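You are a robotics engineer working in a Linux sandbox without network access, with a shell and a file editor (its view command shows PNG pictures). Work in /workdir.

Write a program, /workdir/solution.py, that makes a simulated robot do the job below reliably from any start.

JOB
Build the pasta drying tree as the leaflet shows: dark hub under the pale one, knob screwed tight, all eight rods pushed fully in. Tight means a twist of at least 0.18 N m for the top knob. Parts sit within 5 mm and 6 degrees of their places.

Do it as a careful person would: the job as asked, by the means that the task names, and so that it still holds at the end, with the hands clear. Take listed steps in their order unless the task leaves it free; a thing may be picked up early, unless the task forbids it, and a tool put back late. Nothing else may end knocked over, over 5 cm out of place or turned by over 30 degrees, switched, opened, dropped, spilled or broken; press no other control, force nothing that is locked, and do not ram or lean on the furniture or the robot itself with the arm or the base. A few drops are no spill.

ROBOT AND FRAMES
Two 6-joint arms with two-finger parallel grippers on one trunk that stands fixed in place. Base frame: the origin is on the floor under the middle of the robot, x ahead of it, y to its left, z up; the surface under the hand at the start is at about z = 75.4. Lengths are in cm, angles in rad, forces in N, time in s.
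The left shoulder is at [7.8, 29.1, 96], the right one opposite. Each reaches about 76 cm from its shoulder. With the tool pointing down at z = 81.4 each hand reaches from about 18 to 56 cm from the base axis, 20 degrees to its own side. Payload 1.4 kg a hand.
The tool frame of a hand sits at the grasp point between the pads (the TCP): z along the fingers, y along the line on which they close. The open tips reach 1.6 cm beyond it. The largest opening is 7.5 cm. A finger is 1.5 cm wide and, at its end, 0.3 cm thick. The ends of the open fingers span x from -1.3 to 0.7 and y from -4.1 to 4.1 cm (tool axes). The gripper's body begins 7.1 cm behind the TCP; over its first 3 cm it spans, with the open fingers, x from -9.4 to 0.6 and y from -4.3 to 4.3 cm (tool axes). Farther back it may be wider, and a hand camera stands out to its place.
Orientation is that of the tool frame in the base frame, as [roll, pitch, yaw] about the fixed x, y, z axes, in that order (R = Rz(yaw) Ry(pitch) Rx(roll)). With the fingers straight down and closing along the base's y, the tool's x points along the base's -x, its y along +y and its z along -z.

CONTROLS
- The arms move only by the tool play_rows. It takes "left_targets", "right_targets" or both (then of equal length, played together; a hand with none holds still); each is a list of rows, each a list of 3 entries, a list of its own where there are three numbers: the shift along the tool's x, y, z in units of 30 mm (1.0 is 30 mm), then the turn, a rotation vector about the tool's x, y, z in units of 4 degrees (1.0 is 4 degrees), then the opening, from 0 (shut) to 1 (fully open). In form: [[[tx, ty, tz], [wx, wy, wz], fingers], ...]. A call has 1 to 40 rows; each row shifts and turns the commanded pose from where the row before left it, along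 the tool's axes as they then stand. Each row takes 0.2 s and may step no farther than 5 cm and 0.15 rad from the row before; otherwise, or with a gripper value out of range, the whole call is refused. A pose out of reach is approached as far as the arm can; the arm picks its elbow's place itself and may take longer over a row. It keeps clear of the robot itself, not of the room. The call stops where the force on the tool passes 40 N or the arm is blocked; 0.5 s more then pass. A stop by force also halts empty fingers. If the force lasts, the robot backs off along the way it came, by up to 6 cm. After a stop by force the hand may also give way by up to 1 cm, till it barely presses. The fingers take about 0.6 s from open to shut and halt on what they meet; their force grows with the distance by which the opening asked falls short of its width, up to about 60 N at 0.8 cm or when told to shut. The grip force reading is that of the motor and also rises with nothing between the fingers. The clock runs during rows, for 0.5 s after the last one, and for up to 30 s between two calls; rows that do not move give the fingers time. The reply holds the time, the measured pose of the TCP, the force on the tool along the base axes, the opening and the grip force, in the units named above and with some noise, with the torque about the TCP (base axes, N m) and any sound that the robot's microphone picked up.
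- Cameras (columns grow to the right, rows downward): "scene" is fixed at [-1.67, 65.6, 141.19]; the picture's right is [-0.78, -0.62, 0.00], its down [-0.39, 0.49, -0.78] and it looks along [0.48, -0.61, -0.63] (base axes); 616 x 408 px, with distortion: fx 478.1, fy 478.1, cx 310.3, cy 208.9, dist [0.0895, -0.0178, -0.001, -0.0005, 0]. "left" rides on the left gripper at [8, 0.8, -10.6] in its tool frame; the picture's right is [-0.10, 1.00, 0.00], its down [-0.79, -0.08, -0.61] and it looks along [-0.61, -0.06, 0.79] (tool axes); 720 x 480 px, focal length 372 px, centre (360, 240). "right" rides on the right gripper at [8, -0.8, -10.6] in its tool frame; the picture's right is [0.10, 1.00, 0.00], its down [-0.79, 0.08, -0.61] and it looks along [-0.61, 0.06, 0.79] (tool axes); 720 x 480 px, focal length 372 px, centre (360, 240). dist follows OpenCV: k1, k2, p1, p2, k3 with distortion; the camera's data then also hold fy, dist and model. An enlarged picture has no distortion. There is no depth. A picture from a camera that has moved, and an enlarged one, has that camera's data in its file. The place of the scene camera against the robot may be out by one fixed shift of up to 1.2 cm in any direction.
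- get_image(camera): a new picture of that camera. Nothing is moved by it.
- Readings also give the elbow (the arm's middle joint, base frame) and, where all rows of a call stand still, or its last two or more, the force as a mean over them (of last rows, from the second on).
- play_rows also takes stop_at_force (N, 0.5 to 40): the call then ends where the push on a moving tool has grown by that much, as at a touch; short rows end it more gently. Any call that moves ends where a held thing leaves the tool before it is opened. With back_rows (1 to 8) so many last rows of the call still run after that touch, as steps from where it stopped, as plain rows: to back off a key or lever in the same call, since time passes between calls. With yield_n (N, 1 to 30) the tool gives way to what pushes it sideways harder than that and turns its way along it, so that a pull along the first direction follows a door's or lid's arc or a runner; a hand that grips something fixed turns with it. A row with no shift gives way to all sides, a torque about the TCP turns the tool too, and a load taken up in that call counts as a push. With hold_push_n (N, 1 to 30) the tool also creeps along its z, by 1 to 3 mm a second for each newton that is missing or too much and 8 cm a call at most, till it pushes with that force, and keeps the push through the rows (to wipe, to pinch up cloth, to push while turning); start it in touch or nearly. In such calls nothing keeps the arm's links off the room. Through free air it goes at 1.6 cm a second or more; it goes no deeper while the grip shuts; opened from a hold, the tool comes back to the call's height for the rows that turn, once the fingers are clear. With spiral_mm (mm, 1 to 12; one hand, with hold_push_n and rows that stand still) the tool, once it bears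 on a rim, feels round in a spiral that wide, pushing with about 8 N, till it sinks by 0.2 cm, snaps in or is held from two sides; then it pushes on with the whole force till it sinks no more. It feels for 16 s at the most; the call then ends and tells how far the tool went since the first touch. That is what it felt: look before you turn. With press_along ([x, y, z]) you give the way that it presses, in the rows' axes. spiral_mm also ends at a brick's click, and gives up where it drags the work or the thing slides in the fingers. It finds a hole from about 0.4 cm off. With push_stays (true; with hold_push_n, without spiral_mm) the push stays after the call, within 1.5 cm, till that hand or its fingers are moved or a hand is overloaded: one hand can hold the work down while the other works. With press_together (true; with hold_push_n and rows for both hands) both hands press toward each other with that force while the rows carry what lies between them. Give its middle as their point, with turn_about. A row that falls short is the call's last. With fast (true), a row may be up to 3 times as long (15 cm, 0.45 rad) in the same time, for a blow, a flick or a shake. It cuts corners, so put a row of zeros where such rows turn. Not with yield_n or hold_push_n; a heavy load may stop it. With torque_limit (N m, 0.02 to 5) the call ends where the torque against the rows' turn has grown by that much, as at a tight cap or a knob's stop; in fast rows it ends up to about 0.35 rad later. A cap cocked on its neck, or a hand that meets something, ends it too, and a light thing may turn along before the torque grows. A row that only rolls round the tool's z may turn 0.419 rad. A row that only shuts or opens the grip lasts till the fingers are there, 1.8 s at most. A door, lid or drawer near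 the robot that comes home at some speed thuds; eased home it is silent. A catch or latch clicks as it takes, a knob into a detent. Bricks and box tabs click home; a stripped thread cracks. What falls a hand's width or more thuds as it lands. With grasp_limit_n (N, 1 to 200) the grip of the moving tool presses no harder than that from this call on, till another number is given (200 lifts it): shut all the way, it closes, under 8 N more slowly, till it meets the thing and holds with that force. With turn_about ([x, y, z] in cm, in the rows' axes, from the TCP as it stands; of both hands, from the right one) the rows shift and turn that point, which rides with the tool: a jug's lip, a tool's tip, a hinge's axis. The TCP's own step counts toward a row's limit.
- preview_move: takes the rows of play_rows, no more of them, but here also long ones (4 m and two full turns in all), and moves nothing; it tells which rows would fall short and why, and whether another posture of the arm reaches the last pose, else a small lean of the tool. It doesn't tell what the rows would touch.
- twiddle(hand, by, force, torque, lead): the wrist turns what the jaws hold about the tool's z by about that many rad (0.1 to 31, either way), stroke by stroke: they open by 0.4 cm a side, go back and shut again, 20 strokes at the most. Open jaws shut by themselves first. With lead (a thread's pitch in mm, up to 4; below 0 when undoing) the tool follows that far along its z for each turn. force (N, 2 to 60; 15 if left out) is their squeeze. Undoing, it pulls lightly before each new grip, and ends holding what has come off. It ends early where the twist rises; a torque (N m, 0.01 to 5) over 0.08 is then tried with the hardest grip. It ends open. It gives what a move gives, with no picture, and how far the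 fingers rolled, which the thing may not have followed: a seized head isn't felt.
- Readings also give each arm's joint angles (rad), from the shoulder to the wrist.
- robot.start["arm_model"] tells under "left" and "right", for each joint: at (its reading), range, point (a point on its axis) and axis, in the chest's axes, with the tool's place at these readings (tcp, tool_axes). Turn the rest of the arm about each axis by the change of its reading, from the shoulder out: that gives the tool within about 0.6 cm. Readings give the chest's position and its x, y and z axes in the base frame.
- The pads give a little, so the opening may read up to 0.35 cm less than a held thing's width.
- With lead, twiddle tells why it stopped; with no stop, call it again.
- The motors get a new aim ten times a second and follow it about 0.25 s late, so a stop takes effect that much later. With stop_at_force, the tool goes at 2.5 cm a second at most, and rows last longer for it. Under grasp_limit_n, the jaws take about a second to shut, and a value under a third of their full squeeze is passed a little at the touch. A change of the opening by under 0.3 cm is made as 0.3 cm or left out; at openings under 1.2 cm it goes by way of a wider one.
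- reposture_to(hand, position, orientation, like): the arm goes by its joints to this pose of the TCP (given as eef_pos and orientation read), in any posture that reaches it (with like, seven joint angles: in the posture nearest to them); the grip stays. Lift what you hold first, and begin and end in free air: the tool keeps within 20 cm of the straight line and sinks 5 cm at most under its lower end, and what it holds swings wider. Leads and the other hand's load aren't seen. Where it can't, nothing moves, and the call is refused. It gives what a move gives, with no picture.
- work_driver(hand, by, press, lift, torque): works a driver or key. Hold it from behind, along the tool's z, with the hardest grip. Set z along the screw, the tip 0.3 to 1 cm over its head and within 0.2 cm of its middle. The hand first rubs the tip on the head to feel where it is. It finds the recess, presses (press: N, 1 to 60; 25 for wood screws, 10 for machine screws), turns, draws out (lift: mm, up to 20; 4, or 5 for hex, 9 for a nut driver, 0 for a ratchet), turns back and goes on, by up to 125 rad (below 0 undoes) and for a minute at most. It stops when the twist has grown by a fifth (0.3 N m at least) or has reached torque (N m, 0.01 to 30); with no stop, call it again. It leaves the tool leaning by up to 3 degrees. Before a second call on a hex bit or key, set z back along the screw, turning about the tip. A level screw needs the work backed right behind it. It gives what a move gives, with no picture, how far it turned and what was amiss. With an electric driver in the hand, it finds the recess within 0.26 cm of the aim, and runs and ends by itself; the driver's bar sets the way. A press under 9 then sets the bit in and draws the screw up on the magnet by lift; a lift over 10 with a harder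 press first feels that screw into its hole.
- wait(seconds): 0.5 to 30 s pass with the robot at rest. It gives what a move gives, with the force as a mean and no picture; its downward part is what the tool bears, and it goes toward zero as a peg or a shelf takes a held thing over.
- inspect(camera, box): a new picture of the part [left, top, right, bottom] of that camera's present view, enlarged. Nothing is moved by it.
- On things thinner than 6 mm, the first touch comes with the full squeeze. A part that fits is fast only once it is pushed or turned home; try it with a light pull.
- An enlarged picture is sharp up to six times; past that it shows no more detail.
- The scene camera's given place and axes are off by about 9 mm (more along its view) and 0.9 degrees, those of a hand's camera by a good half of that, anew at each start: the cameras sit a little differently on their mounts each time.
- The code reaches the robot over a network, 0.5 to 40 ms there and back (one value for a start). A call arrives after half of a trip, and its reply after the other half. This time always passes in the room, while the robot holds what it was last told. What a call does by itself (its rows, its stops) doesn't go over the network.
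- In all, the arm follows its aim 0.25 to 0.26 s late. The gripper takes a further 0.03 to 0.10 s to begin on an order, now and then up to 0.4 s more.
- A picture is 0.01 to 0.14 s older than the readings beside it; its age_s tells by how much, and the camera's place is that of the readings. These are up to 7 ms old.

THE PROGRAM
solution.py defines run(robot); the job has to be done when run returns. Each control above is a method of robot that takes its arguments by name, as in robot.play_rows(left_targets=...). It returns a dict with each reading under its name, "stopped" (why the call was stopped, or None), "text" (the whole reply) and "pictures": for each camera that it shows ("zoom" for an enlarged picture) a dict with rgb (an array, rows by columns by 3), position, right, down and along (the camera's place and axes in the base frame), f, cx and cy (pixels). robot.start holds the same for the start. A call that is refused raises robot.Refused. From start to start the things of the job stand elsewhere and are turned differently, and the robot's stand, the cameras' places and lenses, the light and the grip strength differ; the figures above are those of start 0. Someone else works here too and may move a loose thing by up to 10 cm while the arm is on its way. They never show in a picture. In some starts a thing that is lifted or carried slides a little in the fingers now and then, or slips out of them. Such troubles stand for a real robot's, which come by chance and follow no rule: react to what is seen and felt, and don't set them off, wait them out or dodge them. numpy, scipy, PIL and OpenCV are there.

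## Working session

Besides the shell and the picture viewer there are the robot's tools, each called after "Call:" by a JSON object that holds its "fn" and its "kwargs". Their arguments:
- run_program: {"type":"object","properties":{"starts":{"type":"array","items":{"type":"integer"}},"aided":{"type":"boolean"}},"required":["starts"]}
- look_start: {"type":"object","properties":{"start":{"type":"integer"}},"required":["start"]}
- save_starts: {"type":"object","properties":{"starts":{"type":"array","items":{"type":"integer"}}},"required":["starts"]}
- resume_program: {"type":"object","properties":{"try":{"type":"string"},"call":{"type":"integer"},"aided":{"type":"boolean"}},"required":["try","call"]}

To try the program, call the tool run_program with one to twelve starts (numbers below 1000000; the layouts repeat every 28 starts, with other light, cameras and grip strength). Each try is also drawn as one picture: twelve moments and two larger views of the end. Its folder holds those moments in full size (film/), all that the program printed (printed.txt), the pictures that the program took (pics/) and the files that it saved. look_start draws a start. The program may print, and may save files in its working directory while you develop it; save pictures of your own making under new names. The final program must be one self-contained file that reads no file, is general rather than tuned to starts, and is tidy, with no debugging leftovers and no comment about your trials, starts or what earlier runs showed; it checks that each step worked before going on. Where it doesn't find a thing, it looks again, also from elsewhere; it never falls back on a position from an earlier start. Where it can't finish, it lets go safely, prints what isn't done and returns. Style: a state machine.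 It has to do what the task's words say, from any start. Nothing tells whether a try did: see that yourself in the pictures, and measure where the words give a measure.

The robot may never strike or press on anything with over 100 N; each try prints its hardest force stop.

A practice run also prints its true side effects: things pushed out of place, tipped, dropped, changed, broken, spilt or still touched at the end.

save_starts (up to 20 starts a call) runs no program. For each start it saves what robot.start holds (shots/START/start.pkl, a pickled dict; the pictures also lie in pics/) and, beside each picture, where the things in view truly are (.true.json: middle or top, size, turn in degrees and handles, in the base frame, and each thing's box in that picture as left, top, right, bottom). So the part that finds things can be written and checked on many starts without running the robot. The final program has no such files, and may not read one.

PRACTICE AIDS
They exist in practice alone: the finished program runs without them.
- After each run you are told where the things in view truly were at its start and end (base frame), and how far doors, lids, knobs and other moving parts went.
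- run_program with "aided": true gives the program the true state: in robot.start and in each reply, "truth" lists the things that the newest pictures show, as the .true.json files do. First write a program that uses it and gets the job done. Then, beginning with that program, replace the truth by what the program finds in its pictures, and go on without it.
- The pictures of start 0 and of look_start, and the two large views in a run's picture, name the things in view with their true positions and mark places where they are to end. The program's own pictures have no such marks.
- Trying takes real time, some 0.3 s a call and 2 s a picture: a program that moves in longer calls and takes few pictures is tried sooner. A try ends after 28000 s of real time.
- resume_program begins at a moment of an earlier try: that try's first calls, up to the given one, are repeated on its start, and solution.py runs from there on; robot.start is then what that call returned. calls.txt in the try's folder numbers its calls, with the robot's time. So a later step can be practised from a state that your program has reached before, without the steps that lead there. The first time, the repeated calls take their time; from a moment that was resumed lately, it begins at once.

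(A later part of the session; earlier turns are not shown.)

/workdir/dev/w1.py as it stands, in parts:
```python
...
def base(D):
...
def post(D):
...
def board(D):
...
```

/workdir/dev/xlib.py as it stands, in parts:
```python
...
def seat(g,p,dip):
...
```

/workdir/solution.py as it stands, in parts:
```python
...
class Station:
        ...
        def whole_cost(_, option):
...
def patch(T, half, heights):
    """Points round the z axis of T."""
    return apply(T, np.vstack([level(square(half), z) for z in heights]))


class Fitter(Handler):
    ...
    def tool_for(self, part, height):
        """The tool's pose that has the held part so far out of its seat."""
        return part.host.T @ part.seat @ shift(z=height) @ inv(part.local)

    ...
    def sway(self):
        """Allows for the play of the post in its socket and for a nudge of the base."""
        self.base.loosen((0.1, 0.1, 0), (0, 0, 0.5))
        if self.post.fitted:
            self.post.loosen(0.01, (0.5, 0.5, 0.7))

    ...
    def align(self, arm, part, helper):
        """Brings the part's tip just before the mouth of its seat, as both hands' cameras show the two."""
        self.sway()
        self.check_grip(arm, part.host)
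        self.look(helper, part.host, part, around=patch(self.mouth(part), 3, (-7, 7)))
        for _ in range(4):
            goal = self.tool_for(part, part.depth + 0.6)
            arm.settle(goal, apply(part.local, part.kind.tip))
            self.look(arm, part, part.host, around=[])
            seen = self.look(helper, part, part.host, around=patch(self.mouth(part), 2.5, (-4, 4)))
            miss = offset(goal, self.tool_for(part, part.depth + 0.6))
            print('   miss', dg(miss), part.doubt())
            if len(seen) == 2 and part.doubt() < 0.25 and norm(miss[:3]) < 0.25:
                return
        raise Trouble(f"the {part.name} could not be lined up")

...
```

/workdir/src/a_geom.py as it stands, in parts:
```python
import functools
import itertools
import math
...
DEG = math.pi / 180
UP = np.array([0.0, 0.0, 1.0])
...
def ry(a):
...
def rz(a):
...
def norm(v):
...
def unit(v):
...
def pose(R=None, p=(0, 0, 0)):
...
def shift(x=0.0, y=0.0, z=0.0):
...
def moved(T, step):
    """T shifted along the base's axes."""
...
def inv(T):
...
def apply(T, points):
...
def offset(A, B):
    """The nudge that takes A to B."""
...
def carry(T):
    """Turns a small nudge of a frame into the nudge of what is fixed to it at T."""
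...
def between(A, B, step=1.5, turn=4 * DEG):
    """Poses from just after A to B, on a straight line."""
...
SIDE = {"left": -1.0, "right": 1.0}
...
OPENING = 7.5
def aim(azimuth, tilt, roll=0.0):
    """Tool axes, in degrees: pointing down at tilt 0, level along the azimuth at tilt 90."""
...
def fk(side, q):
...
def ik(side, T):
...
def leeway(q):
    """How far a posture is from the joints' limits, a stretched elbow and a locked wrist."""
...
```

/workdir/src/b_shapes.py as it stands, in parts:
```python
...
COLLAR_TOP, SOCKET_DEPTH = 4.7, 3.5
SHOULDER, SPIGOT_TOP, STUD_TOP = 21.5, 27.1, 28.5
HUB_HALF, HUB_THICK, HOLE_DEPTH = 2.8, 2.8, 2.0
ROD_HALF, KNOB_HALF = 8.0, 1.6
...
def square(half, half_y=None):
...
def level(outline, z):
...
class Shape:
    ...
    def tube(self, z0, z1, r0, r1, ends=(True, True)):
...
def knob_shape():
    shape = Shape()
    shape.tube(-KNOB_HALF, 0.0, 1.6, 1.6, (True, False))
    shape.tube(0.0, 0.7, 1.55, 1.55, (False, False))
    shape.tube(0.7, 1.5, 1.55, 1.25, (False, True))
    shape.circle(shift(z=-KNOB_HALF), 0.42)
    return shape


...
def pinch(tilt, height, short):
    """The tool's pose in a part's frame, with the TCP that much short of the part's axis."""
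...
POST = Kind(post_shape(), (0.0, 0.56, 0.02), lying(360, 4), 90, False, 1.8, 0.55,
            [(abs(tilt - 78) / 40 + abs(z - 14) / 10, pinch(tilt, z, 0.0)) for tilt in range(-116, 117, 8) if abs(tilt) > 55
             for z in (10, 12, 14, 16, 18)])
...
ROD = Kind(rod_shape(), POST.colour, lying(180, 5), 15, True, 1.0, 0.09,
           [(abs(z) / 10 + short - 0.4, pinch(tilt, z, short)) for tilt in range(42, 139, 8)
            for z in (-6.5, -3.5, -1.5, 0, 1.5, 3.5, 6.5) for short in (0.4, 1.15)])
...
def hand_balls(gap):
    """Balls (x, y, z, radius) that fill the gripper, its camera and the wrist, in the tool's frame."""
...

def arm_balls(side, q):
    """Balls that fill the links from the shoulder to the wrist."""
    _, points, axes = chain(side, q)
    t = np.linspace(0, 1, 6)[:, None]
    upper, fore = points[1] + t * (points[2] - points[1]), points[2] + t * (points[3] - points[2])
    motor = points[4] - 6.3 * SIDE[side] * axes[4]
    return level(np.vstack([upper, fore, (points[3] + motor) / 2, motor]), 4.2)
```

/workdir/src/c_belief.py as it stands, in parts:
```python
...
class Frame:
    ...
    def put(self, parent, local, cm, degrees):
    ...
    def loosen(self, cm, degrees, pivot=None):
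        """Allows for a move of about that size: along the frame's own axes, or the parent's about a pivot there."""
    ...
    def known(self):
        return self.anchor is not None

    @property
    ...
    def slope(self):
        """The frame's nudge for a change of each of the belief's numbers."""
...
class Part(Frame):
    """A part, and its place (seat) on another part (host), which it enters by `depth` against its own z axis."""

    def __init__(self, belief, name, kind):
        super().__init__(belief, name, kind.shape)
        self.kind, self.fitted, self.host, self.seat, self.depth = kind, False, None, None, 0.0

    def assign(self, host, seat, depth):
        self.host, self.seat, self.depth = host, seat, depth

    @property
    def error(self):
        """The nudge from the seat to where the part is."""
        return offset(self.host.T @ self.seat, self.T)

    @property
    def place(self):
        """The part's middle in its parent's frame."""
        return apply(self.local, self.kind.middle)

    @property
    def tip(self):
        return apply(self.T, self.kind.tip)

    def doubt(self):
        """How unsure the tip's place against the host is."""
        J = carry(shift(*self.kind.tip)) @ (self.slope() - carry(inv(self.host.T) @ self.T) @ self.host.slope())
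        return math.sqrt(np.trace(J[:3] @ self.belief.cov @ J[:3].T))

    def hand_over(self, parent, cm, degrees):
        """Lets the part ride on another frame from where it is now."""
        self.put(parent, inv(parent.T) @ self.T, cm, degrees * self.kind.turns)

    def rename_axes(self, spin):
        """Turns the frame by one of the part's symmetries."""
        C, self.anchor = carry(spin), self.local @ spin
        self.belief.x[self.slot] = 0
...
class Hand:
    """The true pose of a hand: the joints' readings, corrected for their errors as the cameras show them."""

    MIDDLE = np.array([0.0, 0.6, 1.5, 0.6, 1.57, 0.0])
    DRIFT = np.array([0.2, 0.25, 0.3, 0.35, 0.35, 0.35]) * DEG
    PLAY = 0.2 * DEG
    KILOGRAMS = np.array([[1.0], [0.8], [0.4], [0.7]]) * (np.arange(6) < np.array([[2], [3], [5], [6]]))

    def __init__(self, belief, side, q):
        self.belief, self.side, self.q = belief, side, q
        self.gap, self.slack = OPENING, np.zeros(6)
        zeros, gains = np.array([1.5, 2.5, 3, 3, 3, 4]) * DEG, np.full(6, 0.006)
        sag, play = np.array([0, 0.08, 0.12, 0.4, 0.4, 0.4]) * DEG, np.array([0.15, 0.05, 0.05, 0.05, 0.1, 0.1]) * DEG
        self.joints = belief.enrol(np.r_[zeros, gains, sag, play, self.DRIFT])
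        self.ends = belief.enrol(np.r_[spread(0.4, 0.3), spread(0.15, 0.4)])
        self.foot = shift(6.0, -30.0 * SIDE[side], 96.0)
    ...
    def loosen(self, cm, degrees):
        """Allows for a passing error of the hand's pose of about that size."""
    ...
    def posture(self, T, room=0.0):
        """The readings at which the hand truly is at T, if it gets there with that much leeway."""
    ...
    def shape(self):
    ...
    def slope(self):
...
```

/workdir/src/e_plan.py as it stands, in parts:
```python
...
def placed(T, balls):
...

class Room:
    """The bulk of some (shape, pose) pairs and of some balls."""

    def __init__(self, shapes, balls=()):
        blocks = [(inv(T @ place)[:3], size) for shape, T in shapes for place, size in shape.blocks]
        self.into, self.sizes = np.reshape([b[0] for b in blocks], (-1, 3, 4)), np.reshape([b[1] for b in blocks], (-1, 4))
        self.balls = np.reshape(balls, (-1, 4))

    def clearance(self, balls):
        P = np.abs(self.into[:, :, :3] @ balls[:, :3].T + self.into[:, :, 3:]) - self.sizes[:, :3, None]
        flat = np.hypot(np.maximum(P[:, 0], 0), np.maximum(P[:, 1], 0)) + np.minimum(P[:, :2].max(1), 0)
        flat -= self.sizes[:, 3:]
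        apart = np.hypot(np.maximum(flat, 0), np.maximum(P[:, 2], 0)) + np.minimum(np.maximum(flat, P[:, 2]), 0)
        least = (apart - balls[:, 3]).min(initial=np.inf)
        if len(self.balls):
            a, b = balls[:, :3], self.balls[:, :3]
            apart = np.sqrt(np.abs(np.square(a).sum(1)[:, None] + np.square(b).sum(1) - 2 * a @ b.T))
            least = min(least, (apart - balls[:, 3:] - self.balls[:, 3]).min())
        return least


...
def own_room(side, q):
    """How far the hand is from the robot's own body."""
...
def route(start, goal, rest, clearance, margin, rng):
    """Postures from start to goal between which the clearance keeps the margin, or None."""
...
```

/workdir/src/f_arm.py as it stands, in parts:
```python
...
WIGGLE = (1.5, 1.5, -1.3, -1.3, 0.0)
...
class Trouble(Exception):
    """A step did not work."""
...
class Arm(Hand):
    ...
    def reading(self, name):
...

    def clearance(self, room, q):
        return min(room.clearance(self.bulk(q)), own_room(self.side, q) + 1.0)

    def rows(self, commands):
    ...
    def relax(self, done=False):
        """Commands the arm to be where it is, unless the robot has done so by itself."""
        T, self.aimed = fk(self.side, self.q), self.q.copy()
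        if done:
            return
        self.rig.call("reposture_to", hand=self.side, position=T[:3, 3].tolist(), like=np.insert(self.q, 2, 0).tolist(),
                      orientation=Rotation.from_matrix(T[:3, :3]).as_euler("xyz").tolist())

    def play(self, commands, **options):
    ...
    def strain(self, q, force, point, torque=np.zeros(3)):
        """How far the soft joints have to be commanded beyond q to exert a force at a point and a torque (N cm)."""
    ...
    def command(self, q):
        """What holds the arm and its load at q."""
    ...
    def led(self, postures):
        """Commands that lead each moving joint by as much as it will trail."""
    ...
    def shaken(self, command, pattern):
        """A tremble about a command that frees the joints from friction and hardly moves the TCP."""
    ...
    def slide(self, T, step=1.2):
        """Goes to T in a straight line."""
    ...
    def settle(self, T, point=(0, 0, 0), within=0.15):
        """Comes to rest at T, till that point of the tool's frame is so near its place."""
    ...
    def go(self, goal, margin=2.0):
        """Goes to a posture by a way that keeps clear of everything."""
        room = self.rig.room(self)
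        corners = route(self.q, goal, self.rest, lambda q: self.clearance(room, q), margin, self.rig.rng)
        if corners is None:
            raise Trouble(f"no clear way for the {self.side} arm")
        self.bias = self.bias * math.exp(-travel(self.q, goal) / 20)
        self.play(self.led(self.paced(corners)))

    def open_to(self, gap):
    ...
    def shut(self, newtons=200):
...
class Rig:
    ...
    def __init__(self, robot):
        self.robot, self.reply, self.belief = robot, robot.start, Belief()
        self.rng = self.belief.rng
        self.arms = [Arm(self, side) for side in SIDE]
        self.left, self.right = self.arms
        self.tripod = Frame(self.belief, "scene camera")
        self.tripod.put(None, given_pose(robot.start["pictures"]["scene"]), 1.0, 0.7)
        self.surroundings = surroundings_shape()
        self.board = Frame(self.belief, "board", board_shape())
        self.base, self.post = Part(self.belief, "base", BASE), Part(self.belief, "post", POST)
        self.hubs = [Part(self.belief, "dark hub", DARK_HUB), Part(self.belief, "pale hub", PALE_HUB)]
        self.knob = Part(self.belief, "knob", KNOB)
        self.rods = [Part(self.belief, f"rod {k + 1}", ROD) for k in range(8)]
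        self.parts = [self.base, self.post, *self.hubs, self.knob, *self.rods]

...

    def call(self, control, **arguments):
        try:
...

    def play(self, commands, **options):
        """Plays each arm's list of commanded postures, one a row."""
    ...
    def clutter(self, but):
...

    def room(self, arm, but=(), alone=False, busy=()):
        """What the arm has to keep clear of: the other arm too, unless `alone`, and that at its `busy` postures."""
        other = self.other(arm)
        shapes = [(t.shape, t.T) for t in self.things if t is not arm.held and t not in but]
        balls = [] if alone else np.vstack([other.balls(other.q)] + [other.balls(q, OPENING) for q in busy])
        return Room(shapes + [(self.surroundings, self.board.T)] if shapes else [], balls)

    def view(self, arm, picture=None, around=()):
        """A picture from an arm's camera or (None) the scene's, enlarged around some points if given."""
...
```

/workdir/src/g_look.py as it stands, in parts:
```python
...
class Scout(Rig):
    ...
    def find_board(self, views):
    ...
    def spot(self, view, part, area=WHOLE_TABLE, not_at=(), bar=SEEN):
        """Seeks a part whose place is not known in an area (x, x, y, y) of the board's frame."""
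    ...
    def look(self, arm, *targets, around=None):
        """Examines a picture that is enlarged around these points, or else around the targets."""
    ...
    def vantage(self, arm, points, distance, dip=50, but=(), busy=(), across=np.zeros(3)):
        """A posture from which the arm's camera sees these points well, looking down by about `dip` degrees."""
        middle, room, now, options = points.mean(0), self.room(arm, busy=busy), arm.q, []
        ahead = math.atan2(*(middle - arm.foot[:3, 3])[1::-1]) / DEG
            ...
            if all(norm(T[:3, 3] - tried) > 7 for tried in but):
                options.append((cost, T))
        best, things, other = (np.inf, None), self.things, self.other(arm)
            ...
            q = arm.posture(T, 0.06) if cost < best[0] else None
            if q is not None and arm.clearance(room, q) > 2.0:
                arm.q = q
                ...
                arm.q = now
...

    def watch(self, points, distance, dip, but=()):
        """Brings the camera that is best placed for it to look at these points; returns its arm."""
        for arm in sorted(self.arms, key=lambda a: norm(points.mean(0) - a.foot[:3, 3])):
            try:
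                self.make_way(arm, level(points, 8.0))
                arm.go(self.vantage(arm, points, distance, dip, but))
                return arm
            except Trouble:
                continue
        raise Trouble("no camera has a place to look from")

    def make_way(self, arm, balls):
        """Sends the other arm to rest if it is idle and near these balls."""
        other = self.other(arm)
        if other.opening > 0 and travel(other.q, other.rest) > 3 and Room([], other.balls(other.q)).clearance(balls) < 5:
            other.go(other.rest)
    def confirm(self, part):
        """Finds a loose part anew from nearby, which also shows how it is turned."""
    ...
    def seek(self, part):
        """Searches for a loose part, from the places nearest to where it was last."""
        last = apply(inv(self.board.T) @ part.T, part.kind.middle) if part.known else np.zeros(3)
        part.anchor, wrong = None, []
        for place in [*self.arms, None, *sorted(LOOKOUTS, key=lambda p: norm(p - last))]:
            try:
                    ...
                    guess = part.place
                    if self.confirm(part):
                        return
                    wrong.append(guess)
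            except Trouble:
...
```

```bash
cd /workdir; cp -r src src_old; python3 - <<'E'
import re
def sub(f,a,b,n=1):
    s=open('src/'+f).read()
    assert s.count(a)>=1,(f,a)
    open('src/'+f,'w').write(s.replace(a,b) if n==0 else s.replace(a,b,n))
sub('a_geom.py','import functools\n','import contextlib\nimport enum\nimport functools\n')
sub('b_shapes.py','2.8, 2.8, 2.0','2.8, 2.8, 1.8')
sub('b_shapes.py','''    shape.tube(-KNOB_HALF, 0.0, 1.6, 1.6, (True, False))
    shape.tube(0.0, 0.7, 1.55, 1.55, (False, False))
    shape.tube(0.7, 1.5, 1.55, 1.25, (False, True))
''','''    shape.tube(-KNOB_HALF, 0.0, 1.6, 1.6, (True, False))
    shape.tube(0.0, 0.65, 1.53, 1.53, (False, False))
    shape.tube(0.65, 1.44, 1.53, 1.18, (False, True))
''')
sub('b_shapes.py','''def arm_balls(side, q):''','''def arm_balls(side, q):''')
sub('c_belief.py','''        return self.anchor is not None
''','''        return self.anchor is not None and (self.parent is None or self.parent.known)
''')
sub('c_belief.py','''    """A part, and its place (seat) on another part (host), which it enters by `depth` against its own z axis."""

    def __init__(self, belief, name, kind):
        super().__init__(belief, name, kind.shape)
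        self.kind, self.fitted, self.host, self.seat, self.depth = kind, False, None, None, 0.0

    def assign(self, host, seat, depth):
        self.host, self.seat, self.depth = host, seat, depth

    @property
    def error(self):
        """The nudge from the seat to where the part is."""
        return offset(self.host.T @ self.seat, self.T)
''','''    """A part, and its place (seat) on another part (host), which it enters by `depth` against its own z axis."""

    def __init__(self, belief, name, kind):
        super().__init__(belief, name, kind.shape)
        self.kind, self.fitted, self.last = kind, False, None
        self.host, self.seat, self.depth = None, None, 0.0

    def assign(self, host, seat, depth):
        self.host, self.seat, self.depth = host, seat, depth

    def lose(self):
        """Forgets where the part is, but not where it was last."""
        self.last = self.T if self.known else self.last
        self.anchor, self.fitted = None, False

    @property
    def begun(self):
        return self.known and self.parent is self.host

    @property
    def home(self):
        return self.host.T @ self.seat

    @property
    def height(self):
        """How far the part is out of its seat."""
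        return offset(self.home, self.T)[2]
''')
sub('c_belief.py','''        """How unsure the tip's place against the host is."""
        J = carry(shift(*self.kind.tip)) @ (self.slope() - carry(inv(self.host.T) @ self.T) @ self.host.slope())
        return math.sqrt(np.trace(J[:3] @ self.belief.cov @ J[:3].T))
''','''        """How unsure the tip's place against the host is, as a step in the sideways direction that is known least."""
        J = carry(shift(*self.kind.tip)) @ (self.slope() - carry(inv(self.host.T) @ self.T) @ self.host.slope())
        values, vectors = np.linalg.eigh(J[:2] @ self.belief.cov @ J[:2].T)
        return self.T[:3, :2] @ vectors[:, 1] * math.sqrt(abs(values[1]))

    def doubt_of_height(self):
        return math.sqrt(abs(self.belief.cov[self.slot, self.slot][2, 2]))
''')
sub('c_belief.py','''    PLAY = 0.2 * DEG
''','''    PLAY = 0.2 * DEG
    known = True
''')
sub('e_plan.py','''    """The bulk of some (shape, pose) pairs and of some balls."""

    def __init__(self, shapes, balls=()):''','''    """The bulk of some (shape, pose) pairs and of some balls."""

    def __init__(self, shapes, balls=()):''')
sub('e_plan.py','''        if len(self.balls):
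            a, b = balls[:, :3], self.balls[:, :3]
            apart = np.sqrt(np.abs(np.square(a).sum(1)[:, None] + np.square(b).sum(1) - 2 * a @ b.T))
            least = min(least, (apart - balls[:, 3:] - self.balls[:, 3]).min())
        return least
''','''        return min(least, space_between(balls, self.balls))
''')
sub('e_plan.py','''        least = (apart - balls[:, 3]).min(initial=np.inf)
        return min(least, space_between(balls, self.balls))
''','''        return min((apart - balls[:, 3]).min(initial=np.inf), space_between(balls, self.balls))
''')
sub('e_plan.py','''class Room:''','''def space_between(a, b):
    squares = np.square(a[:, :3]).sum(1)[:, None] + np.square(b[:, :3]).sum(1) - 2 * a[:, :3] @ b[:, :3].T
    return (np.sqrt(np.abs(squares)) - a[:, 3:] - b[:, 3]).min(initial=np.inf)


def read_balls(side, q):
    """An arm's bulk by its readings alone, which is what the robot keeps its other arm from."""
    return np.vstack([placed(fk(side, q), hand_balls(3.0)), arm_balls(side, q)])


class Room:''')
sub('f_arm.py','''    def clearance(self, room, q):
        return min(room.clearance(self.bulk(q)), own_room(self.side, q) + 1.0)
''','''    def clearance(self, busy=()):
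        """The arm's clearance as a function of its posture: from the other arm too, also at its `busy` postures."""
        other = self.rig.other(self)
        balls = np.vstack([other.balls(other.q)] + [other.balls(q, OPENING) for q in busy])
        read = np.vstack([read_balls(other.side, q) for q in (other.q, *busy)])
        room = self.rig.room([self.held], balls)
        return lambda q: min(room.clearance(self.bulk(q)), own_room(self.side, q) + 1.0,
                             space_between(read_balls(self.side, q), read) + 2.0)
''')
sub('f_arm.py','''        room = self.rig.room(self)
        corners = route(self.q, goal, self.rest, lambda q: self.clearance(room, q), margin, self.rig.rng)
''','''        corners = route(self.q, goal, self.rest, self.clearance(), margin, self.rig.rng)
''')
sub('f_arm.py','''    def room(self, arm, but=(), alone=False, busy=()):
        """What the arm has to keep clear of: the other arm too, unless `alone`, and that at its `busy` postures."""
        other = self.other(arm)
        shapes = [(t.shape, t.T) for t in self.things if t is not arm.held and t not in but]
        balls = [] if alone else np.vstack([other.balls(other.q)] + [other.balls(q, OPENING) for q in busy])
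        return Room(shapes + [(self.surroundings, self.board.T)] if shapes else [], balls)
''','''    def room(self, but, balls=()):
        shapes = [(t.shape, t.T) for t in self.things if t not in but]
        return Room(shapes + [(self.surroundings, self.board.T)] if shapes else [], balls)
''')
sub('f_arm.py','''        T, self.aimed = fk(self.side, self.q), self.q.copy()
        if done:
            return
        self.rig.call("reposture_to", hand=self.side, position=T[:3, 3].tolist(), like=np.insert(self.q, 2, 0).tolist(),
                      orientation=Rotation.from_matrix(T[:3, :3]).as_euler("xyz").tolist())
''','''        q, T = self.q.copy(), fk(self.side, self.q)
        if not done:
            self.rig.call("reposture_to", hand=self.side, position=T[:3, 3].tolist(), like=np.insert(q, 2, 0).tolist(),
                          orientation=Rotation.from_matrix(T[:3, :3]).as_euler("xyz").tolist())
        self.aimed = q
''')
sub('f_arm.py','''        self.rng = self.belief.rng
''','''        self.rng, self.failures = self.belief.rng, 0
''')
sub('f_arm.py','''    def call(self, control, **arguments):''','''    def whim(self):
        """A random cost that makes other choices likely once a step has failed."""
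        return 0.4 * min(self.failures, 4) * self.rng.random()

    def call(self, control, **arguments):''')
sub('g_look.py','''        middle, room, now, options = points.mean(0), self.room(arm, busy=busy), arm.q, []''','''        middle, clearance, now, options = points.mean(0), arm.clearance(busy), arm.q, []''')
sub('g_look.py','options.append((cost, T))','options.append((cost + self.whim(), T))')
sub('g_look.py','arm.clearance(room, q) > 2.0','clearance(q) > 2.0')
sub('g_look.py','''    def watch(self, points, distance, dip, but=()):''','''    def watch(self, points, distance, dip, **wishes):''')
sub('g_look.py','''        for arm in sorted(self.arms, key=lambda a: norm(points.mean(0) - a.foot[:3, 3])):
            try:
                self.make_way(arm, level(points, 8.0))
                arm.go(self.vantage(arm, points, distance, dip, but))
                return arm
            except Trouble:
                continue
''','''        for arm in sorted(self.arms, key=lambda a: (a.held is not None, norm(points.mean(0) - a.foot[:3, 3]))):
            with contextlib.suppress(Trouble):
                self.make_way(arm, level(points, 8.0))
                arm.go(self.vantage(arm, points, distance, dip, **wishes))
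                return arm
''')
sub('g_look.py','Room([], other.balls(other.q)).clearance(balls) < 5','space_between(other.balls(other.q), balls) < 5')
sub('g_look.py','''        last = apply(inv(self.board.T) @ part.T, part.kind.middle) if part.known else np.zeros(3)
        part.anchor, wrong = None, []
''','''        last, wrong = np.zeros(3) if part.last is None else apply(inv(self.board.T) @ part.last, part.kind.middle), []
''')
sub('g_look.py','''                    if self.confirm(part):
                        return
''','''                    if self.confirm(part):
                        return
''')
E
cat > src/h_grip.py <<'E'
# ---------------------------------------------------------------- choosing grips, taking and releasing

STANDOFF, JAW_ROOM, HOVER = 4.5, 1.9, 3.0
NOTHING = (np.inf, None)


def cheaper(*choices):
    return min(choices, key=lambda choice: choice[0])


def cheapest(options, whole_cost):
    """The best (cost, result) of some (least cost, option) pairs; a whole cost is worked out only where it matters."""
    best = NOTHING
    for least, option in sorted(options, key=lambda pair: pair[0]):
        if least >= best[0]:
            break
        best = cheaper(best, whole_cost(least, option))
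    return best


def cramp(q):
    return 0.08 / (leeway(q) + 0.02) if leeway(q) > 0.02 else np.inf


def jaw_gap(part):
    return min(OPENING, part.kind.width + JAW_ROOM)


def ease(arm, room, poses, gap):
    """What it costs the hand to be at these poses: infinite where it does not get there or touches something."""
    cost = 0.0
    for T in poses:
        q = arm.posture(T, 0.04)
        if q is None:
            return np.inf
        balls = arm.balls(q, gap)
        balls[:, 3] += np.minimum(0.05 * norm(balls[:, :3] - T[:3, 3]), 0.8)
        clear = min(room.clearance(balls), own_room(arm.side, q))
        if clear < 0.05:
            return np.inf
        cost = max(cost, cramp(q) + 0.1 / (min(clear, 1.0) + 0.1))
    return cost


class Station:
    """A pose at which a part is taken or left, the way out of it, and what each grip costs there."""

    def __init__(self, rig, part, T, lift):
        self.rig, self.part, self.T, self.lift = rig, part, T, lift
        self.room, self.options, self.choices = rig.room([part]), {}, {}

    def toll(self, arm, tool, q):
        """What this sort of station adds to the cost of a tool pose."""
        return 0.0

    def cost(self, arm, tool):
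        cost = ease(arm, self.room, [tool, moved(tool, self.lift), tool @ shift(z=-STANDOFF)], jaw_gap(self.part))
        return cost + self.toll(arm, tool, arm.posture(tool)) if cost < np.inf else cost

    def spins(self, arm, grip):
        """(least cost, spin) for the part's symmetries under which the arm reaches the grip."""
        key = arm, grip.tobytes()
        if key not in self.options:
            self.options[key] = []
            for spin, tool in zip(self.part.kind.spins, self.T @ self.part.kind.spins @ grip):
                q = arm.posture(tool, 0.04) if tool[2, 2] < 0.5 else None
                if q is not None:
                    self.options[key].append((cramp(q) + self.toll(arm, tool, q), spin))
        return self.options[key]

    def least(self, arm, grip):
        return min((cost for cost, _ in self.spins(arm, grip)), default=np.inf)

    def best(self, arm, grip):
        key = arm, grip.tobytes()
        if key not in self.choices:
            self.choices[key] = cheapest(self.spins(arm, grip), lambda _, spin: (self.cost(arm, self.T @ spin @ grip), spin))
        return self.choices[key]


class Resting(Station):
    """A station at which the part lies loose, so that the jaws should close level."""

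    def toll(self, arm, tool, q):
        return 5 * tool[2, 1] ** 2 if abs(tool[2, 1]) < 0.55 else np.inf


def link(holds, *stations):
    """The best (cost, (arm, grip)) of some (cost, arm, grip) holds that serves at all these stations."""
    def total(cost, arm, grip, price):
        for station in stations:
            cost += price(station, arm, grip) if cost < np.inf else 0.0
        return cost

    options = [(total(*hold, Station.least), hold) for hold in holds]
    return cheapest(options, lambda _, hold: (total(*hold, lambda s, a, g: s.best(a, g)[0]), hold[1:]))


class Handler(Scout):
    """Takes parts and lets them go."""

    def holds(self, part):
        return [(cost + self.whim(), arm, grip) for arm in self.arms for cost, grip in part.kind.grips]

    def source(self, part):
        return Resting(self, part, part.T, UP * (6.0 if part is self.post else 2.0))

    def stopovers(self, part):
        """Free places on the board at which the part could lie, in no order."""
        room = self.clutter(part)
        for _ in range(1500):
            R = part.kind.rests[self.rng.integers(len(part.kind.rests))]
            place = (*self.rng.uniform((-12, -33), (12, 33)), np.ptp(part.shape.corners @ R[2]) / 2)
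            local = pose(R, place - R @ part.kind.middle)
            balls = placed(local, part.shape.balls)
            wide = placed(self.board.T, level(level(balls[:, :2], 2.6), 2.5))
            if (np.abs(balls[:, :2]) < (14, 36)).all() and room.clearance(wide) > 0:
                yield Resting(self, part, self.board.T @ local, 2.0 * UP)

    def detour(self, part, holds, target, *sources):
        """The best (arm, grip) hold and stopover for getting a part to its target with a change of grip."""
        best = NOTHING
        first = [hold for hold in holds if all(s.best(*hold[1:])[0] < np.inf for s in sources)]
        second = [hold for hold in self.holds(part) if target.best(*hold[1:])[0] < np.inf]
        for count, stopover in enumerate(self.stopovers(part)):
            if best[0] < 1.5 + count / 10:
                break
            cost, hold = link(first, stopover, *sources)
            if cost < best[0]:
                best = cheaper(best, (cost + min(link(second, stopover, target)[0], 15.0), (hold, stopover)))
        if best is NOTHING:
            raise Trouble(f"no grip gets the {part.name} to its place")
        return best[1]

    def bring(self, arm, T):
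        """Moves a hand to a pose, with the other arm out of the way."""
        q, = arm.postures([T])
        self.make_way(arm, arm.bulk(q))
        arm.go(q)

    def grip_holds(self, arm, part):
        return abs(arm.gap - part.kind.width + 0.1) < 0.35

    def stand_before(self, arm, part, grip):
        arm.open_to(jaw_gap(part))
        self.bring(arm, part.T @ grip @ shift(z=-STANDOFF))

    def clasp(self, arm, part, grip, newtons=200):
        arm.settle(part.T @ grip, within=0.3)
        arm.shut(newtons)
        if not self.grip_holds(arm, part):
            raise Trouble(f"the fingers missed the {part.name}")

    def take(self, arm, part, grip):
        """Grips the part where the hand's camera shows it."""
        self.stand_before(arm, part, grip)
        if not part.begun:
            part.loosen((0.3, 0.3, 0.03), (0.3, 0.3, 2), part.place)
        if not self.look(arm, part, around=[]):
            part.lose()
            raise Trouble(f"the {part.name} is not where it was")
        self.clasp(arm, part, grip)
        part.hand_over(arm, 0.15, 1.5)
        arm.held = part

    def check_grip(self, arm, *others):
        """Finds the held part anew, as it may have slid or turned between the fingers."""
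        part = arm.held
        for wider in (1, 2.5):
            part.loosen((0.9 * wider, 0.03, 0.9 * wider), (0.5, 5.0 * wider, 0.5), np.zeros(3))
            if self.grip_holds(arm, part) and part in self.look(arm, part, *others, around=[]):
                return
        raise Trouble(f"the {part.name} is not seen in the hand")

    def let_go(self, arm, gap):
        """Opens the hand without a jerk."""
        arm.play([arm.command(arm.q)])
        arm.open_to(gap)

    def draw_back(self, arm):
        """Draws the hand back along its fingers, as far as the arm allows."""
        postures = (arm.posture(T) for T in between(arm.T, arm.T @ shift(z=-STANDOFF), 1.2))
        arm.play(arm.led([arm.q, *itertools.takewhile(lambda q: q is not None, postures)]))

    def release(self, arm, parent, cm, degrees):
        part, arm.held = arm.held, None
        part.hand_over(parent, cm, degrees)
        self.let_go(arm, jaw_gap(part))
        self.draw_back(arm)

    def lay_down(self, arm, stopover):
        part = arm.held
        part.rename_axes(inv(stopover.best(arm, inv(part.local))[1]))
        self.bring(arm, moved(stopover.T, stopover.lift) @ inv(part.local))
        with contextlib.suppress(Trouble):
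            self.check_grip(arm)
        arm.settle(moved(stopover.T, 0.4 * UP) @ inv(part.local), within=0.3)
        arm.slide(moved(stopover.T, -0.25 * UP) @ inv(part.local), 0.3)
        self.release(arm, self.board, 0.3, 3)


E
cat > src/i_fit.py <<'E'
# ---------------------------------------------------------------- fitting one part to another

TOLERATED_DOUBTS = (0.1, 0.13, 0.2)


def patch(T, half, heights):
    """Points round the z axis of T."""
    return apply(T, np.vstack([level(square(half), z) for z in heights]))


class Fitter(Handler):
    """Lines a held part up with its seat, pushes it home and checks how it sits."""

    def tool_for(self, part, height):
        """The tool's pose that has the held part so far out of its seat."""
        return part.home @ shift(z=height) @ inv(part.local)

    def mouth(self, part):
        return part.home @ shift(*part.kind.tip) @ shift(z=part.depth)

    def dip(self, part):
        """How steeply a camera best looks down on the part's seat, in degrees."""
        return {POST: 35, ROD: 60}.get(part.kind, 0)

    def sway(self, degrees=0.5):
        """Allows for the play of the post in its socket and for a nudge of the base."""
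        self.base.loosen((0.1, 0.1, 0), (0, 0, 0.5))
        if self.post.fitted:
            self.post.loosen(0.01, (degrees, degrees, 0.7))

    def spring_back(self):
        """Believes the post upright again, as it is when nothing touches the tree."""
        if self.post.fitted:
            self.post.put(self.base, self.post.seat, (0.03, 0.03, 0.1), (0.3, 0.3, 1.5))
        self.sway()

    def approach(self, arm, part, helper):
        """Moves the part's tip to just before the mouth of its seat, till the cameras agree that it is there."""
        for _ in range(4):
            goal = self.tool_for(part, part.depth + 0.6)
            arm.settle(goal, apply(part.local, part.kind.tip))
            self.look(arm, part, part.host, around=[])
            if len(self.look(helper, part, part.host, around=patch(self.mouth(part), 2.5, (-4, 4)))) < 2:
                return False
            if norm(offset(goal, self.tool_for(part, part.depth + 0.6))[:3]) < 0.25:
                return True
        return False

    def align(self, arm, part):
        """Lines the part up before its seat; the other hand's camera watches, from another side if doubt remains."""
        helper, seated, tried = self.other(arm), self.tool_for(part, 0.0), []
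        busy = arm.postures([seated, self.tool_for(part, part.depth / 2), seated @ shift(z=-STANDOFF)])
        across = self.mouth(part)[:3, 3] - (arm.T @ arm.mount)[:3, 3]
        for tolerated in TOLERATED_DOUBTS:
            points = patch(self.mouth(part), 1.5, (-1, 2))
            helper.go(self.vantage(helper, points, 18, self.dip(part), but=tried, busy=busy, across=unit(across)))
            tried.append(helper.T[:3, 3])
            if part.host in self.look(helper, part.host, part, around=patch(self.mouth(part), 3, (-7, 7))):
                if self.approach(arm, part, helper) and norm(part.doubt()) < tolerated:
                    return
                across = part.doubt()
        raise Trouble(f"the {part.name} could not be lined up")

    def feed(self, arm, part, newtons, step, until=-0.2):
        """Feeds the part along its seat's axis to a height, with up to that much force where it sticks."""
        force, axis = 0.0, part.home[:3, 2]
        for _ in range(40):
            height = part.height
            q, = arm.postures([self.tool_for(part, max(height - step, -0.3))])
            arm.play(arm.shaken(arm.command(q) + arm.strain(q, -force * axis, part.tip), WIGGLE))
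            stuck = height - part.height < step / 3
            if part.height < until or stuck and force >= newtons:
                break
            force = force + 1.5 if stuck else max(0.0, force - 1.5)
        arm.play([arm.command(arm.q)])

    def back_out(self, arm, part):
        """Draws a held part that is at its seat out of it."""
        x, y, z = offset(part.home, part.T)[:3]
        if math.hypot(x, y) < 2.0 and -1.0 < z < part.depth + HOVER - 0.5:
            arm.slide(moved(arm.T, (part.depth + HOVER - z) * part.home[:3, 2]), 0.6)

    def seen_in_seat(self, part):
        """Looks whether the part is in its seat, and how far out of it it stands."""
        height, tried = np.clip(part.height, 0, part.depth) if part.known else 0.5, []
        self.spring_back()
        for _ in range(2):
            part.put(part.host, part.seat @ shift(z=height), (0.03, 0.03, 0.5), 0.7 * part.kind.turns)
            ends = part.shape.corners[:, 2]
            points = patch(part.T, 1.8, (ends.min() - 1.0, ends.max() + 0.5))
            eye = self.watch(points, max(19.0, 1.4 * np.ptp(ends)), self.dip(part), but=tried, across=part.T[:3, 2])
            tried.append(eye.T[:3, 3])
            around = np.vstack([points, patch(self.mouth(part), 4, (-6, 1))])
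            if part in self.look(eye, part.host, part, around=around) and part.doubt_of_height() < 0.2:
                return True
        part.lose()
        return False


E
cat > src/j_knob.py <<'E'
# ---------------------------------------------------------------- screwing the knob down

TIGHT = 0.3
THREAD_TURNS, MOST_TURNS = 6.0, 11.0
ROW_TURN = 7.5


def knob_grip(azimuth, tilt):
    """The tool's pose in the frame of the knob on its stud, in degrees."""
    return pose(rz(azimuth * DEG)) @ pinch(tilt, 0.2, 0.6)


class Screwer(Fitter):
    """Turns the knob stroke by stroke, with the hand swinging round the post."""

    turns = 0.0

    def sweep(self, arm, tilt):
        """The longest clockwise run of grips on the knob that the hand can go through."""
        ahead = math.atan2(*-apply(inv(self.knob.T), arm.foot[:3, 3])[1::-1]) / DEG
        room, gap = self.room([self.knob]), jaw_gap(self.knob)
        grips = [knob_grip(ahead + turn, tilt) for turn in np.arange(130, -131, -ROW_TURN)]
        runs = itertools.groupby(grips, lambda grip: ease(arm, room, [self.knob.T @ grip], gap) < 1.1)
        return max((list(run) for fine, run in runs if fine), key=len, default=[])[:19]

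    def reach_for_knob(self, arm, grip):
        """Stands the open hand before the knob and finds the top of the tree from there."""
        self.stand_before(arm, self.knob, grip)
        self.see_top(arm)

    def see_top(self, arm):
        if not self.look(arm, self.knob, *self.hubs, around=[]):
            raise Trouble("the top of the tree is not where it was")

    def swing(self, arm, grips, newtons=0.0):
        """Takes the hand through these grips on the knob, bearing down with that force."""
        postures = arm.postures([self.knob.T @ grip for grip in grips])
        commands = [c + arm.strain(q, -newtons * UP, self.knob.T[:3, 3]) for c, q in zip(arm.led(postures), postures)]
        arm.play(commands + commands[-1:])

    def stroke(self, arm, grips):
        """Turns the knob through these grips, in short steps near the end. Returns how many it has left over."""
        self.clasp(arm, self.knob, grips[0], 42 if self.turns < THREAD_TURNS + 1.5 else 60)
        left, firm = grips[1:], 0
        while left and firm < 2:
            count = 1 if firm else 2 if self.turns > THREAD_TURNS - 1 else 6
            self.swing(arm, left[:count], 1.5)
            self.turns += len(left[:count]) * ROW_TURN / 360
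            left, firm = left[count:], firm + 1 if arm.reading("torque")[2] > TIGHT else 0
        self.let_go(arm, jaw_gap(self.knob))
        return len(left), firm >= 2

    def screw_down(self):
        sweeps = [(arm, self.sweep(arm, tilt)) for arm in self.arms for tilt in range(46, 92, 6)]
        arm, grips = max(sweeps, key=lambda sweep: len(sweep[1]) - 3 * self.whim())
        if len(grips) < 5:
            raise Trouble("no hand has room to turn the knob")
        self.other(arm).go(self.other(arm).rest)
        now = len(grips) // 2
        self.reach_for_knob(arm, grips[now])
        arm.slide(self.knob.T @ grips[now])
        for count in itertools.count():
            self.swing(arm, grips[now::-1])
            left, tight = self.stroke(arm, grips)
            now = len(grips) - 1 - left
            if tight or count % 3 == 0 or self.turns > THREAD_TURNS:
                self.base.loosen((0.1, 0.1, 0), (0, 0, 5 if self.turns > THREAD_TURNS - 1 else 0.5))
                self.knob.loosen((0, 0, 0.15), 0)
                self.sway()
                self.see_top(arm)
            if tight:
                return self.draw_back(arm)
            if self.turns > MOST_TURNS:
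                self.turns = 0.0
                raise Trouble("the knob turns and turns")


E
cat > src/k_rods.py <<'E'
# ---------------------------------------------------------------- pressing the rods in

HOLES = [pose(rz(k * 90 * DEG)) @ pose(ry(90 * DEG), (HUB_HALF - HOLE_DEPTH + ROD_HALF, 0, 0)) for k in range(4)]
LEAST_PUSH, USUAL_PUSH, MOST_PUSH = 14, 18, 26
UNREAD_GIVE = 0.045


class Socket(Station):
    """A rod's hole. A grip there has to bear the push, and to leave the other hand room to hold the knob against it."""

    def __init__(self, rig, rod, T, lift):
        super().__init__(rig, rod, T, lift)
        self.push = -T[:3, 2], apply(T, rod.kind.tip)
        self.counter = T[:3, 2] * rod.host.seat[2, 3] / rig.knob.seat[2, 3], rig.knob.T[:3, 3]
        self.braces = {arm: sorted(self.knob_holds(rig.other(arm)), key=lambda brace: brace[0]) for arm in rig.arms}

    def burden(self, arm, q, load):
        """What it costs to exert a (force, point) load for each newton of push, and the posture to command for it."""
        wind = arm.strain(q, *load)
        return np.abs(wind).max() / DEG + cramp(q + USUAL_PUSH * wind) / 2, q + USUAL_PUSH * wind

    def knob_holds(self, holder):
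        """For each way to hold the knob: its cost, its grip, the arm's bulk and its bulk as commanded."""
        knob, gap = self.rig.knob, jaw_gap(self.rig.knob)
        room = self.rig.room([self.part, knob], placed(self.T, self.part.shape.balls))
        for grip in itertools.starmap(knob_grip, itertools.product(range(0, 360, 6), range(46, 92, 9))):
            poses = [knob.T @ grip, knob.T @ grip @ shift(z=-STANDOFF)]
            cost = ease(holder, room, poses, gap) + self.rig.whim()
            if cost < np.inf:
                postures = holder.postures(poses)
                burden, wound = self.burden(holder, postures[0], self.counter)
                bulk = np.vstack([holder.balls(q, gap) for q in postures])
                yield cost + burden, grip, bulk, read_balls(holder.side, wound)

    def brace(self, arm, q):
        """The best (cost, grip) by which the other hand holds the knob while this arm pushes at q."""
        bulk, read = arm.balls(q, jaw_gap(self.part)), read_balls(arm.side, self.burden(arm, q, self.push)[1])
        for cost, grip, other_bulk, other_read in self.braces[arm]:
            if space_between(read, other_read) > -0.5 and space_between(bulk, other_bulk) > 1.5:
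                return cost, grip
        return NOTHING

    def toll(self, arm, tool, q):
        return self.burden(arm, q, self.push)[0] + self.braces[arm][0][0] if self.braces[arm] else np.inf

    def cost(self, arm, tool):
        cost = super().cost(arm, tool)
        return cost + self.brace(arm, arm.posture(tool))[0] - self.braces[arm][0][0] if cost < np.inf else cost


class Presser(Screwer):
    """Presses a rod home while the other hand holds the knob, since the tree would tip under the push."""

    push_limit = USUAL_PUSH

    def target(self, part):
        sort = Socket if part.kind is ROD else Station
        return sort(self, part, part.home, part.home[:3, 2] * (part.depth + HOVER))

    def next_rod(self):
        """Gives a loose rod the next hole: those of the dark hub first, far ones before near ones."""
        used = [rod for rod in self.rods if rod.fitted]
        hub = self.hubs[len(used) // 4]
        holes = [T for T in HOLES if not any(rod.host is hub and np.array_equal(rod.seat, T) for rod in used)]
        hole = max(holes, key=lambda T: (hub.T @ T)[0, 2])
        loose = {rod: rod.T[1, 3] - hub.T[1, 3] if rod.known else 0.0 for rod in self.rods if rod not in used}
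        side = (hub.T @ hole)[1, 2] + 0.2 * np.sign(list(loose.values())).sum()
        rod = min(loose, key=lambda rod: (loose[rod] * side <= 0, abs(loose[rod])))
        rod.assign(hub, hole, HOLE_DEPTH)
        return rod

    def squeeze(self, arm, rod, socket):
        """Pushes harder and harder, against the other hand, till the rod is home. Returns how far out it stays."""
        holder = self.other(arm)
        held, start, force, left = holder.q.copy(), holder.T[:3, 3], 0, np.inf

        def ramp(end, rows):
            q, = arm.postures([self.tool_for(rod, rod.height - 0.2 * (end > 0))])
            forces = [*np.linspace(force, end, rows + 1)[1:], end, end]
            self.play({a: [a.command(p) + f * a.strain(p, *load) for f in forces]
                       for a, p, load in ((arm, q, socket.push), (holder, held, socket.counter))})
            return end

        while force < self.push_limit:
            force, before = ramp(force + 2, 3), left
            yielded = holder.T[:3, 3] - start
            left = rod.height + yielded @ socket.push[0] + UNREAD_GIVE * force
            if norm(yielded) > 1.8 or force >= LEAST_PUSH + 6 * self.failures and left < 0.4 and before - left < 0.08:
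                break
        ramp(0, force // 2 + 2)
        return left

    def press(self, arm, rod):
        holder, socket = self.other(arm), self.target(rod)
        _, grip = socket.brace(arm, arm.postures([self.tool_for(rod, 0.0)])[0])
        if grip is None:
            raise Trouble("the other hand has no room to hold the knob")
        self.feed(arm, rod, 1.5, 0.5, until=0.75)
        self.sway(1.5)
        self.reach_for_knob(holder, grip)
        self.clasp(holder, self.knob, grip)
        self.sway()
        self.see_top(holder)
        left = self.squeeze(arm, rod, socket)
        if left > 0.4:
            self.push_limit = MOST_PUSH
        if left > 1.3:
            self.back_out(arm, rod)
            raise Trouble(f"the {rod.name} does not go into its hole")
        self.let_go(holder, jaw_gap(self.knob))
        self.release(arm, rod.host, 0.1, 1)
        self.draw_back(holder)


E
cat > src/l_job.py <<'E'
# ---------------------------------------------------------------- the job

State = enum.Enum("State", "SURVEY CHOOSE LOCATE GRASP REGRIP PRESENT INSERT SCREW VERIFY RECOVER FINISH DONE")
PATIENCE = 60
KNOB_RISE = 0.6
SURVEY_POSES = [(27, 31, 101, 0, 25), (25, 22, 108, 0, 40), (26, 36, 105, 20, 25), (28, 26, 104, -15, 15)]


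class Job(Presser):
    """The state machine: each state is the method of its name, and returns the state that follows."""

    def __init__(self, robot):
        super().__init__(robot)
        self.post.assign(self.base, shift(z=COLLAR_TOP - SOCKET_DEPTH), SOCKET_DEPTH)
        for k, hub in enumerate(self.hubs):
            bottom = SHOULDER + k * HUB_THICK
            hub.assign(self.post, pose(rz(k * 45 * DEG), (0, 0, bottom + HUB_THICK / 2)), STUD_TOP - bottom)
        self.knob.assign(self.post, shift(z=SPIGOT_TOP + KNOB_HALF), STUD_TOP - SPIGOT_TOP)
        self.part, self.steps, self.retries, self.tight = None, 0, 0, False

    @property
    def arm(self):
        """The arm that holds a part, if any does."""
        return next((arm for arm in self.arms if arm.held), None)

    def run(self, state=State.SURVEY):
        while state is not State.DONE:
            self.steps += 1
            if self.steps > PATIENCE:
                state = State.FINISH
            try:
                state = getattr(self, state.name.lower())()
            except (Trouble, ValueError, np.linalg.LinAlgError) as trouble:
                print(f"{state.name}: {trouble}")
                self.failures += 1
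                self.retries += 1
                state = State.DONE if state is State.FINISH else State.RECOVER

    def survey(self):
        """Finds the board, and the loose parts as far as they show from afar."""
        x, y, z, azimuth, tilt = SURVEY_POSES[self.failures % len(SURVEY_POSES)]
        for arm in self.arms:
            arm.relax()
        for arm in self.arms:
            arm.go(ik(arm.side, pose(aim(azimuth * SIDE[arm.side], tilt), (x, -y * SIDE[arm.side], z))))
        views = [self.view(eye) for eye in (None, *self.arms)]
        if not self.find_board(views):
            raise Trouble("the board is not seen")
        for part in (self.base, *self.hubs, self.knob):
            any(self.spot(view, part, bar=0.5) for view in views[:0:-1])
        self.steps = self.failures = 0
        return State.CHOOSE

    def choose(self):
        """Picks the next part in the leaflet's order, and what has to be done with it."""
        todo = [part for part in self.parts if not part.fitted]
        if not self.board.known:
            return State.SURVEY
        if not todo:
            return State.FINISH
        if todo[0].kind is not ROD:
            self.part = todo[0]
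        else:
            self.part = next((rod for rod in todo if rod.host), None) or self.next_rod()
        if self.arm and self.arm.held is self.part:
            return State.PRESENT if self.retries < 3 else State.REGRIP
        if self.part.begun:
            return State.SCREW if self.part is self.knob else State.GRASP
        return State.LOCATE

    def locate(self):
        """Makes sure where a loose part lies; one that was lost at its seat may have dropped into it."""
        part = self.part
        if part.known and part in (self.base, self.knob):
            part.last = part.T
            self.confirm(part)
        elif not part.known and part.host and part.last is not None:
            if norm(offset(part.home, part.last)[:3]) < part.depth + HOVER + 2 and self.seen_in_seat(part):
                return State.VERIFY
        if not part.known:
            self.seek(part)
        if part is not self.base:
            return State.GRASP
        if part.last is not None:
            part.rename_axes(max(part.kind.spins, key=lambda spin: np.trace((inv(part.last) @ part.T @ spin)[:3, :3])))
        part.fitted = True
        return State.CHOOSE

    def grasp(self):
        """Takes the part by a grip that also serves at its seat, or else at a stopover."""
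        part, self.retries = self.part, 0
        holds, target = self.holds(part), self.target(part)
        source = target if part.begun else self.source(part)
        _, hold = link(holds, *dict.fromkeys((source, target)))
        arm, grip = hold or self.detour(part, holds, target, source)[0]
        self.take(arm, part, source.best(arm, grip)[1] @ grip)
        if source is target:
            return State.INSERT
        arm.slide(moved(arm.T, source.lift), 0.8)
        return State.PRESENT

    def regrip(self):
        """Lays the held part down where it can be taken by a better grip."""
        arm = self.arm
        self.lay_down(arm, self.detour(arm.held, [(0.0, arm, inv(arm.held.local))], self.target(arm.held))[1])
        return State.CHOOSE

    def present(self):
        """Carries the part to its seat and lines it up there."""
        arm, part = self.arm, self.part
        self.check_grip(arm)
        target = self.target(part)
        _, spin = target.best(arm, inv(part.local))
        if spin is None:
            return State.REGRIP
        part.rename_axes(inv(spin))
        before = part.local
        self.bring(arm, self.tool_for(part, part.depth + HOVER))
        self.sway()
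        self.check_grip(arm, part.host)
        if norm(offset(before, part.local)[:3]) > 0.7 and target.cost(arm, target.T @ inv(part.local)) == np.inf:
            raise Trouble(f"the {part.name} has slid in the fingers")
        self.align(arm, part)
        return State.INSERT

    def insert(self):
        arm, part = self.arm, self.part
        if part.kind is ROD:
            self.press(arm, part)
        else:
            rest = KNOB_RISE * (part is self.knob)
            self.feed(arm, part, 3.0 if rest else 4.5, 0.5 if rest else 0.9)
            if part.height > rest + 0.35:
                raise Trouble(f"the {part.name} sticks {part.height:.1f} cm short of its seat")
            self.release(arm, part.host, 0.05, 1)
        self.seen_in_seat(part)
        return State.VERIFY

    def screw(self):
        self.screw_down()
        self.tight = True
        self.seen_in_seat(self.knob)
        return State.VERIFY

    def verify(self):
        """Judges how the part was seen to sit."""
        part = self.part
        if not part.known:
            raise Trouble(f"the {part.name} is not in its seat")
        if part is self.knob and not self.tight:
            return State.SCREW
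        if part.height > (0.2 if part.kind is ROD else 0.35) + 0.05 * min(self.failures, 3):
            raise Trouble(f"the {part.name} stands {part.height:.2f} cm out of its seat")
        part.put(part.host, part.seat, (0.02, 0.02, 0.1), 0.7 * part.kind.turns)
        part.fitted, self.steps, self.failures = True, 0, 0
        print(f"the {part.name} is in its place")
        return State.CHOOSE

    def recover(self):
        """Frees both hands, and makes sure that the tree still stands where it did."""
        self.free_hands()
        if self.base.fitted:
            self.spring_back()
            self.base.loosen((0.3, 0.3, 0), (0, 0, 2))
            if not any(self.look(eye, self.base) for eye in (*self.arms, None)):
                self.base.lose()
        return State.CHOOSE

    def free_hands(self):
        """Backs a held part out of its seat, opens the empty hands and sends them to rest."""
        self.call("wait", seconds=1.0)
        for arm in sorted(self.arms, key=lambda a: a.held is None):
            if arm.held and not self.grip_holds(arm, arm.held):
                arm.held.lose()
                arm.held = None
            if not arm.held and arm.opening == 0:
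                arm.open_to(arm.gap + JAW_ROOM)
            with contextlib.suppress(Trouble):
                arm.relax()
                if arm.held and arm.held.host.known:
                    self.back_out(arm, arm.held)
                elif arm.clearance()(arm.q) < 1.5:
                    self.draw_back(arm)
        for arm in self.arms:
            if not arm.held:
                with contextlib.suppress(Trouble):
                    arm.go(arm.rest)

    def finish(self):
        """Lays down what is still held, takes the hands away and tells what is not done."""
        todo = [part.name for part in self.parts if not part.fitted]
        print("not in place: " + ", ".join(todo) if todo else "the tree is built")
        self.free_hands()
        if self.arm:
            arm = self.arm
            spots = (s for s in self.stopovers(arm.held) if s.best(arm, inv(arm.held.local))[0] < np.inf)
            for stopover in itertools.islice(spots, 1):
                self.lay_down(arm, stopover)
                arm.go(arm.rest)
        return State.DONE


def run(robot):
    Job(robot).run()
E
./build.sh; cd dev; python3 t16.py
```

```text
2201 solution.py
```

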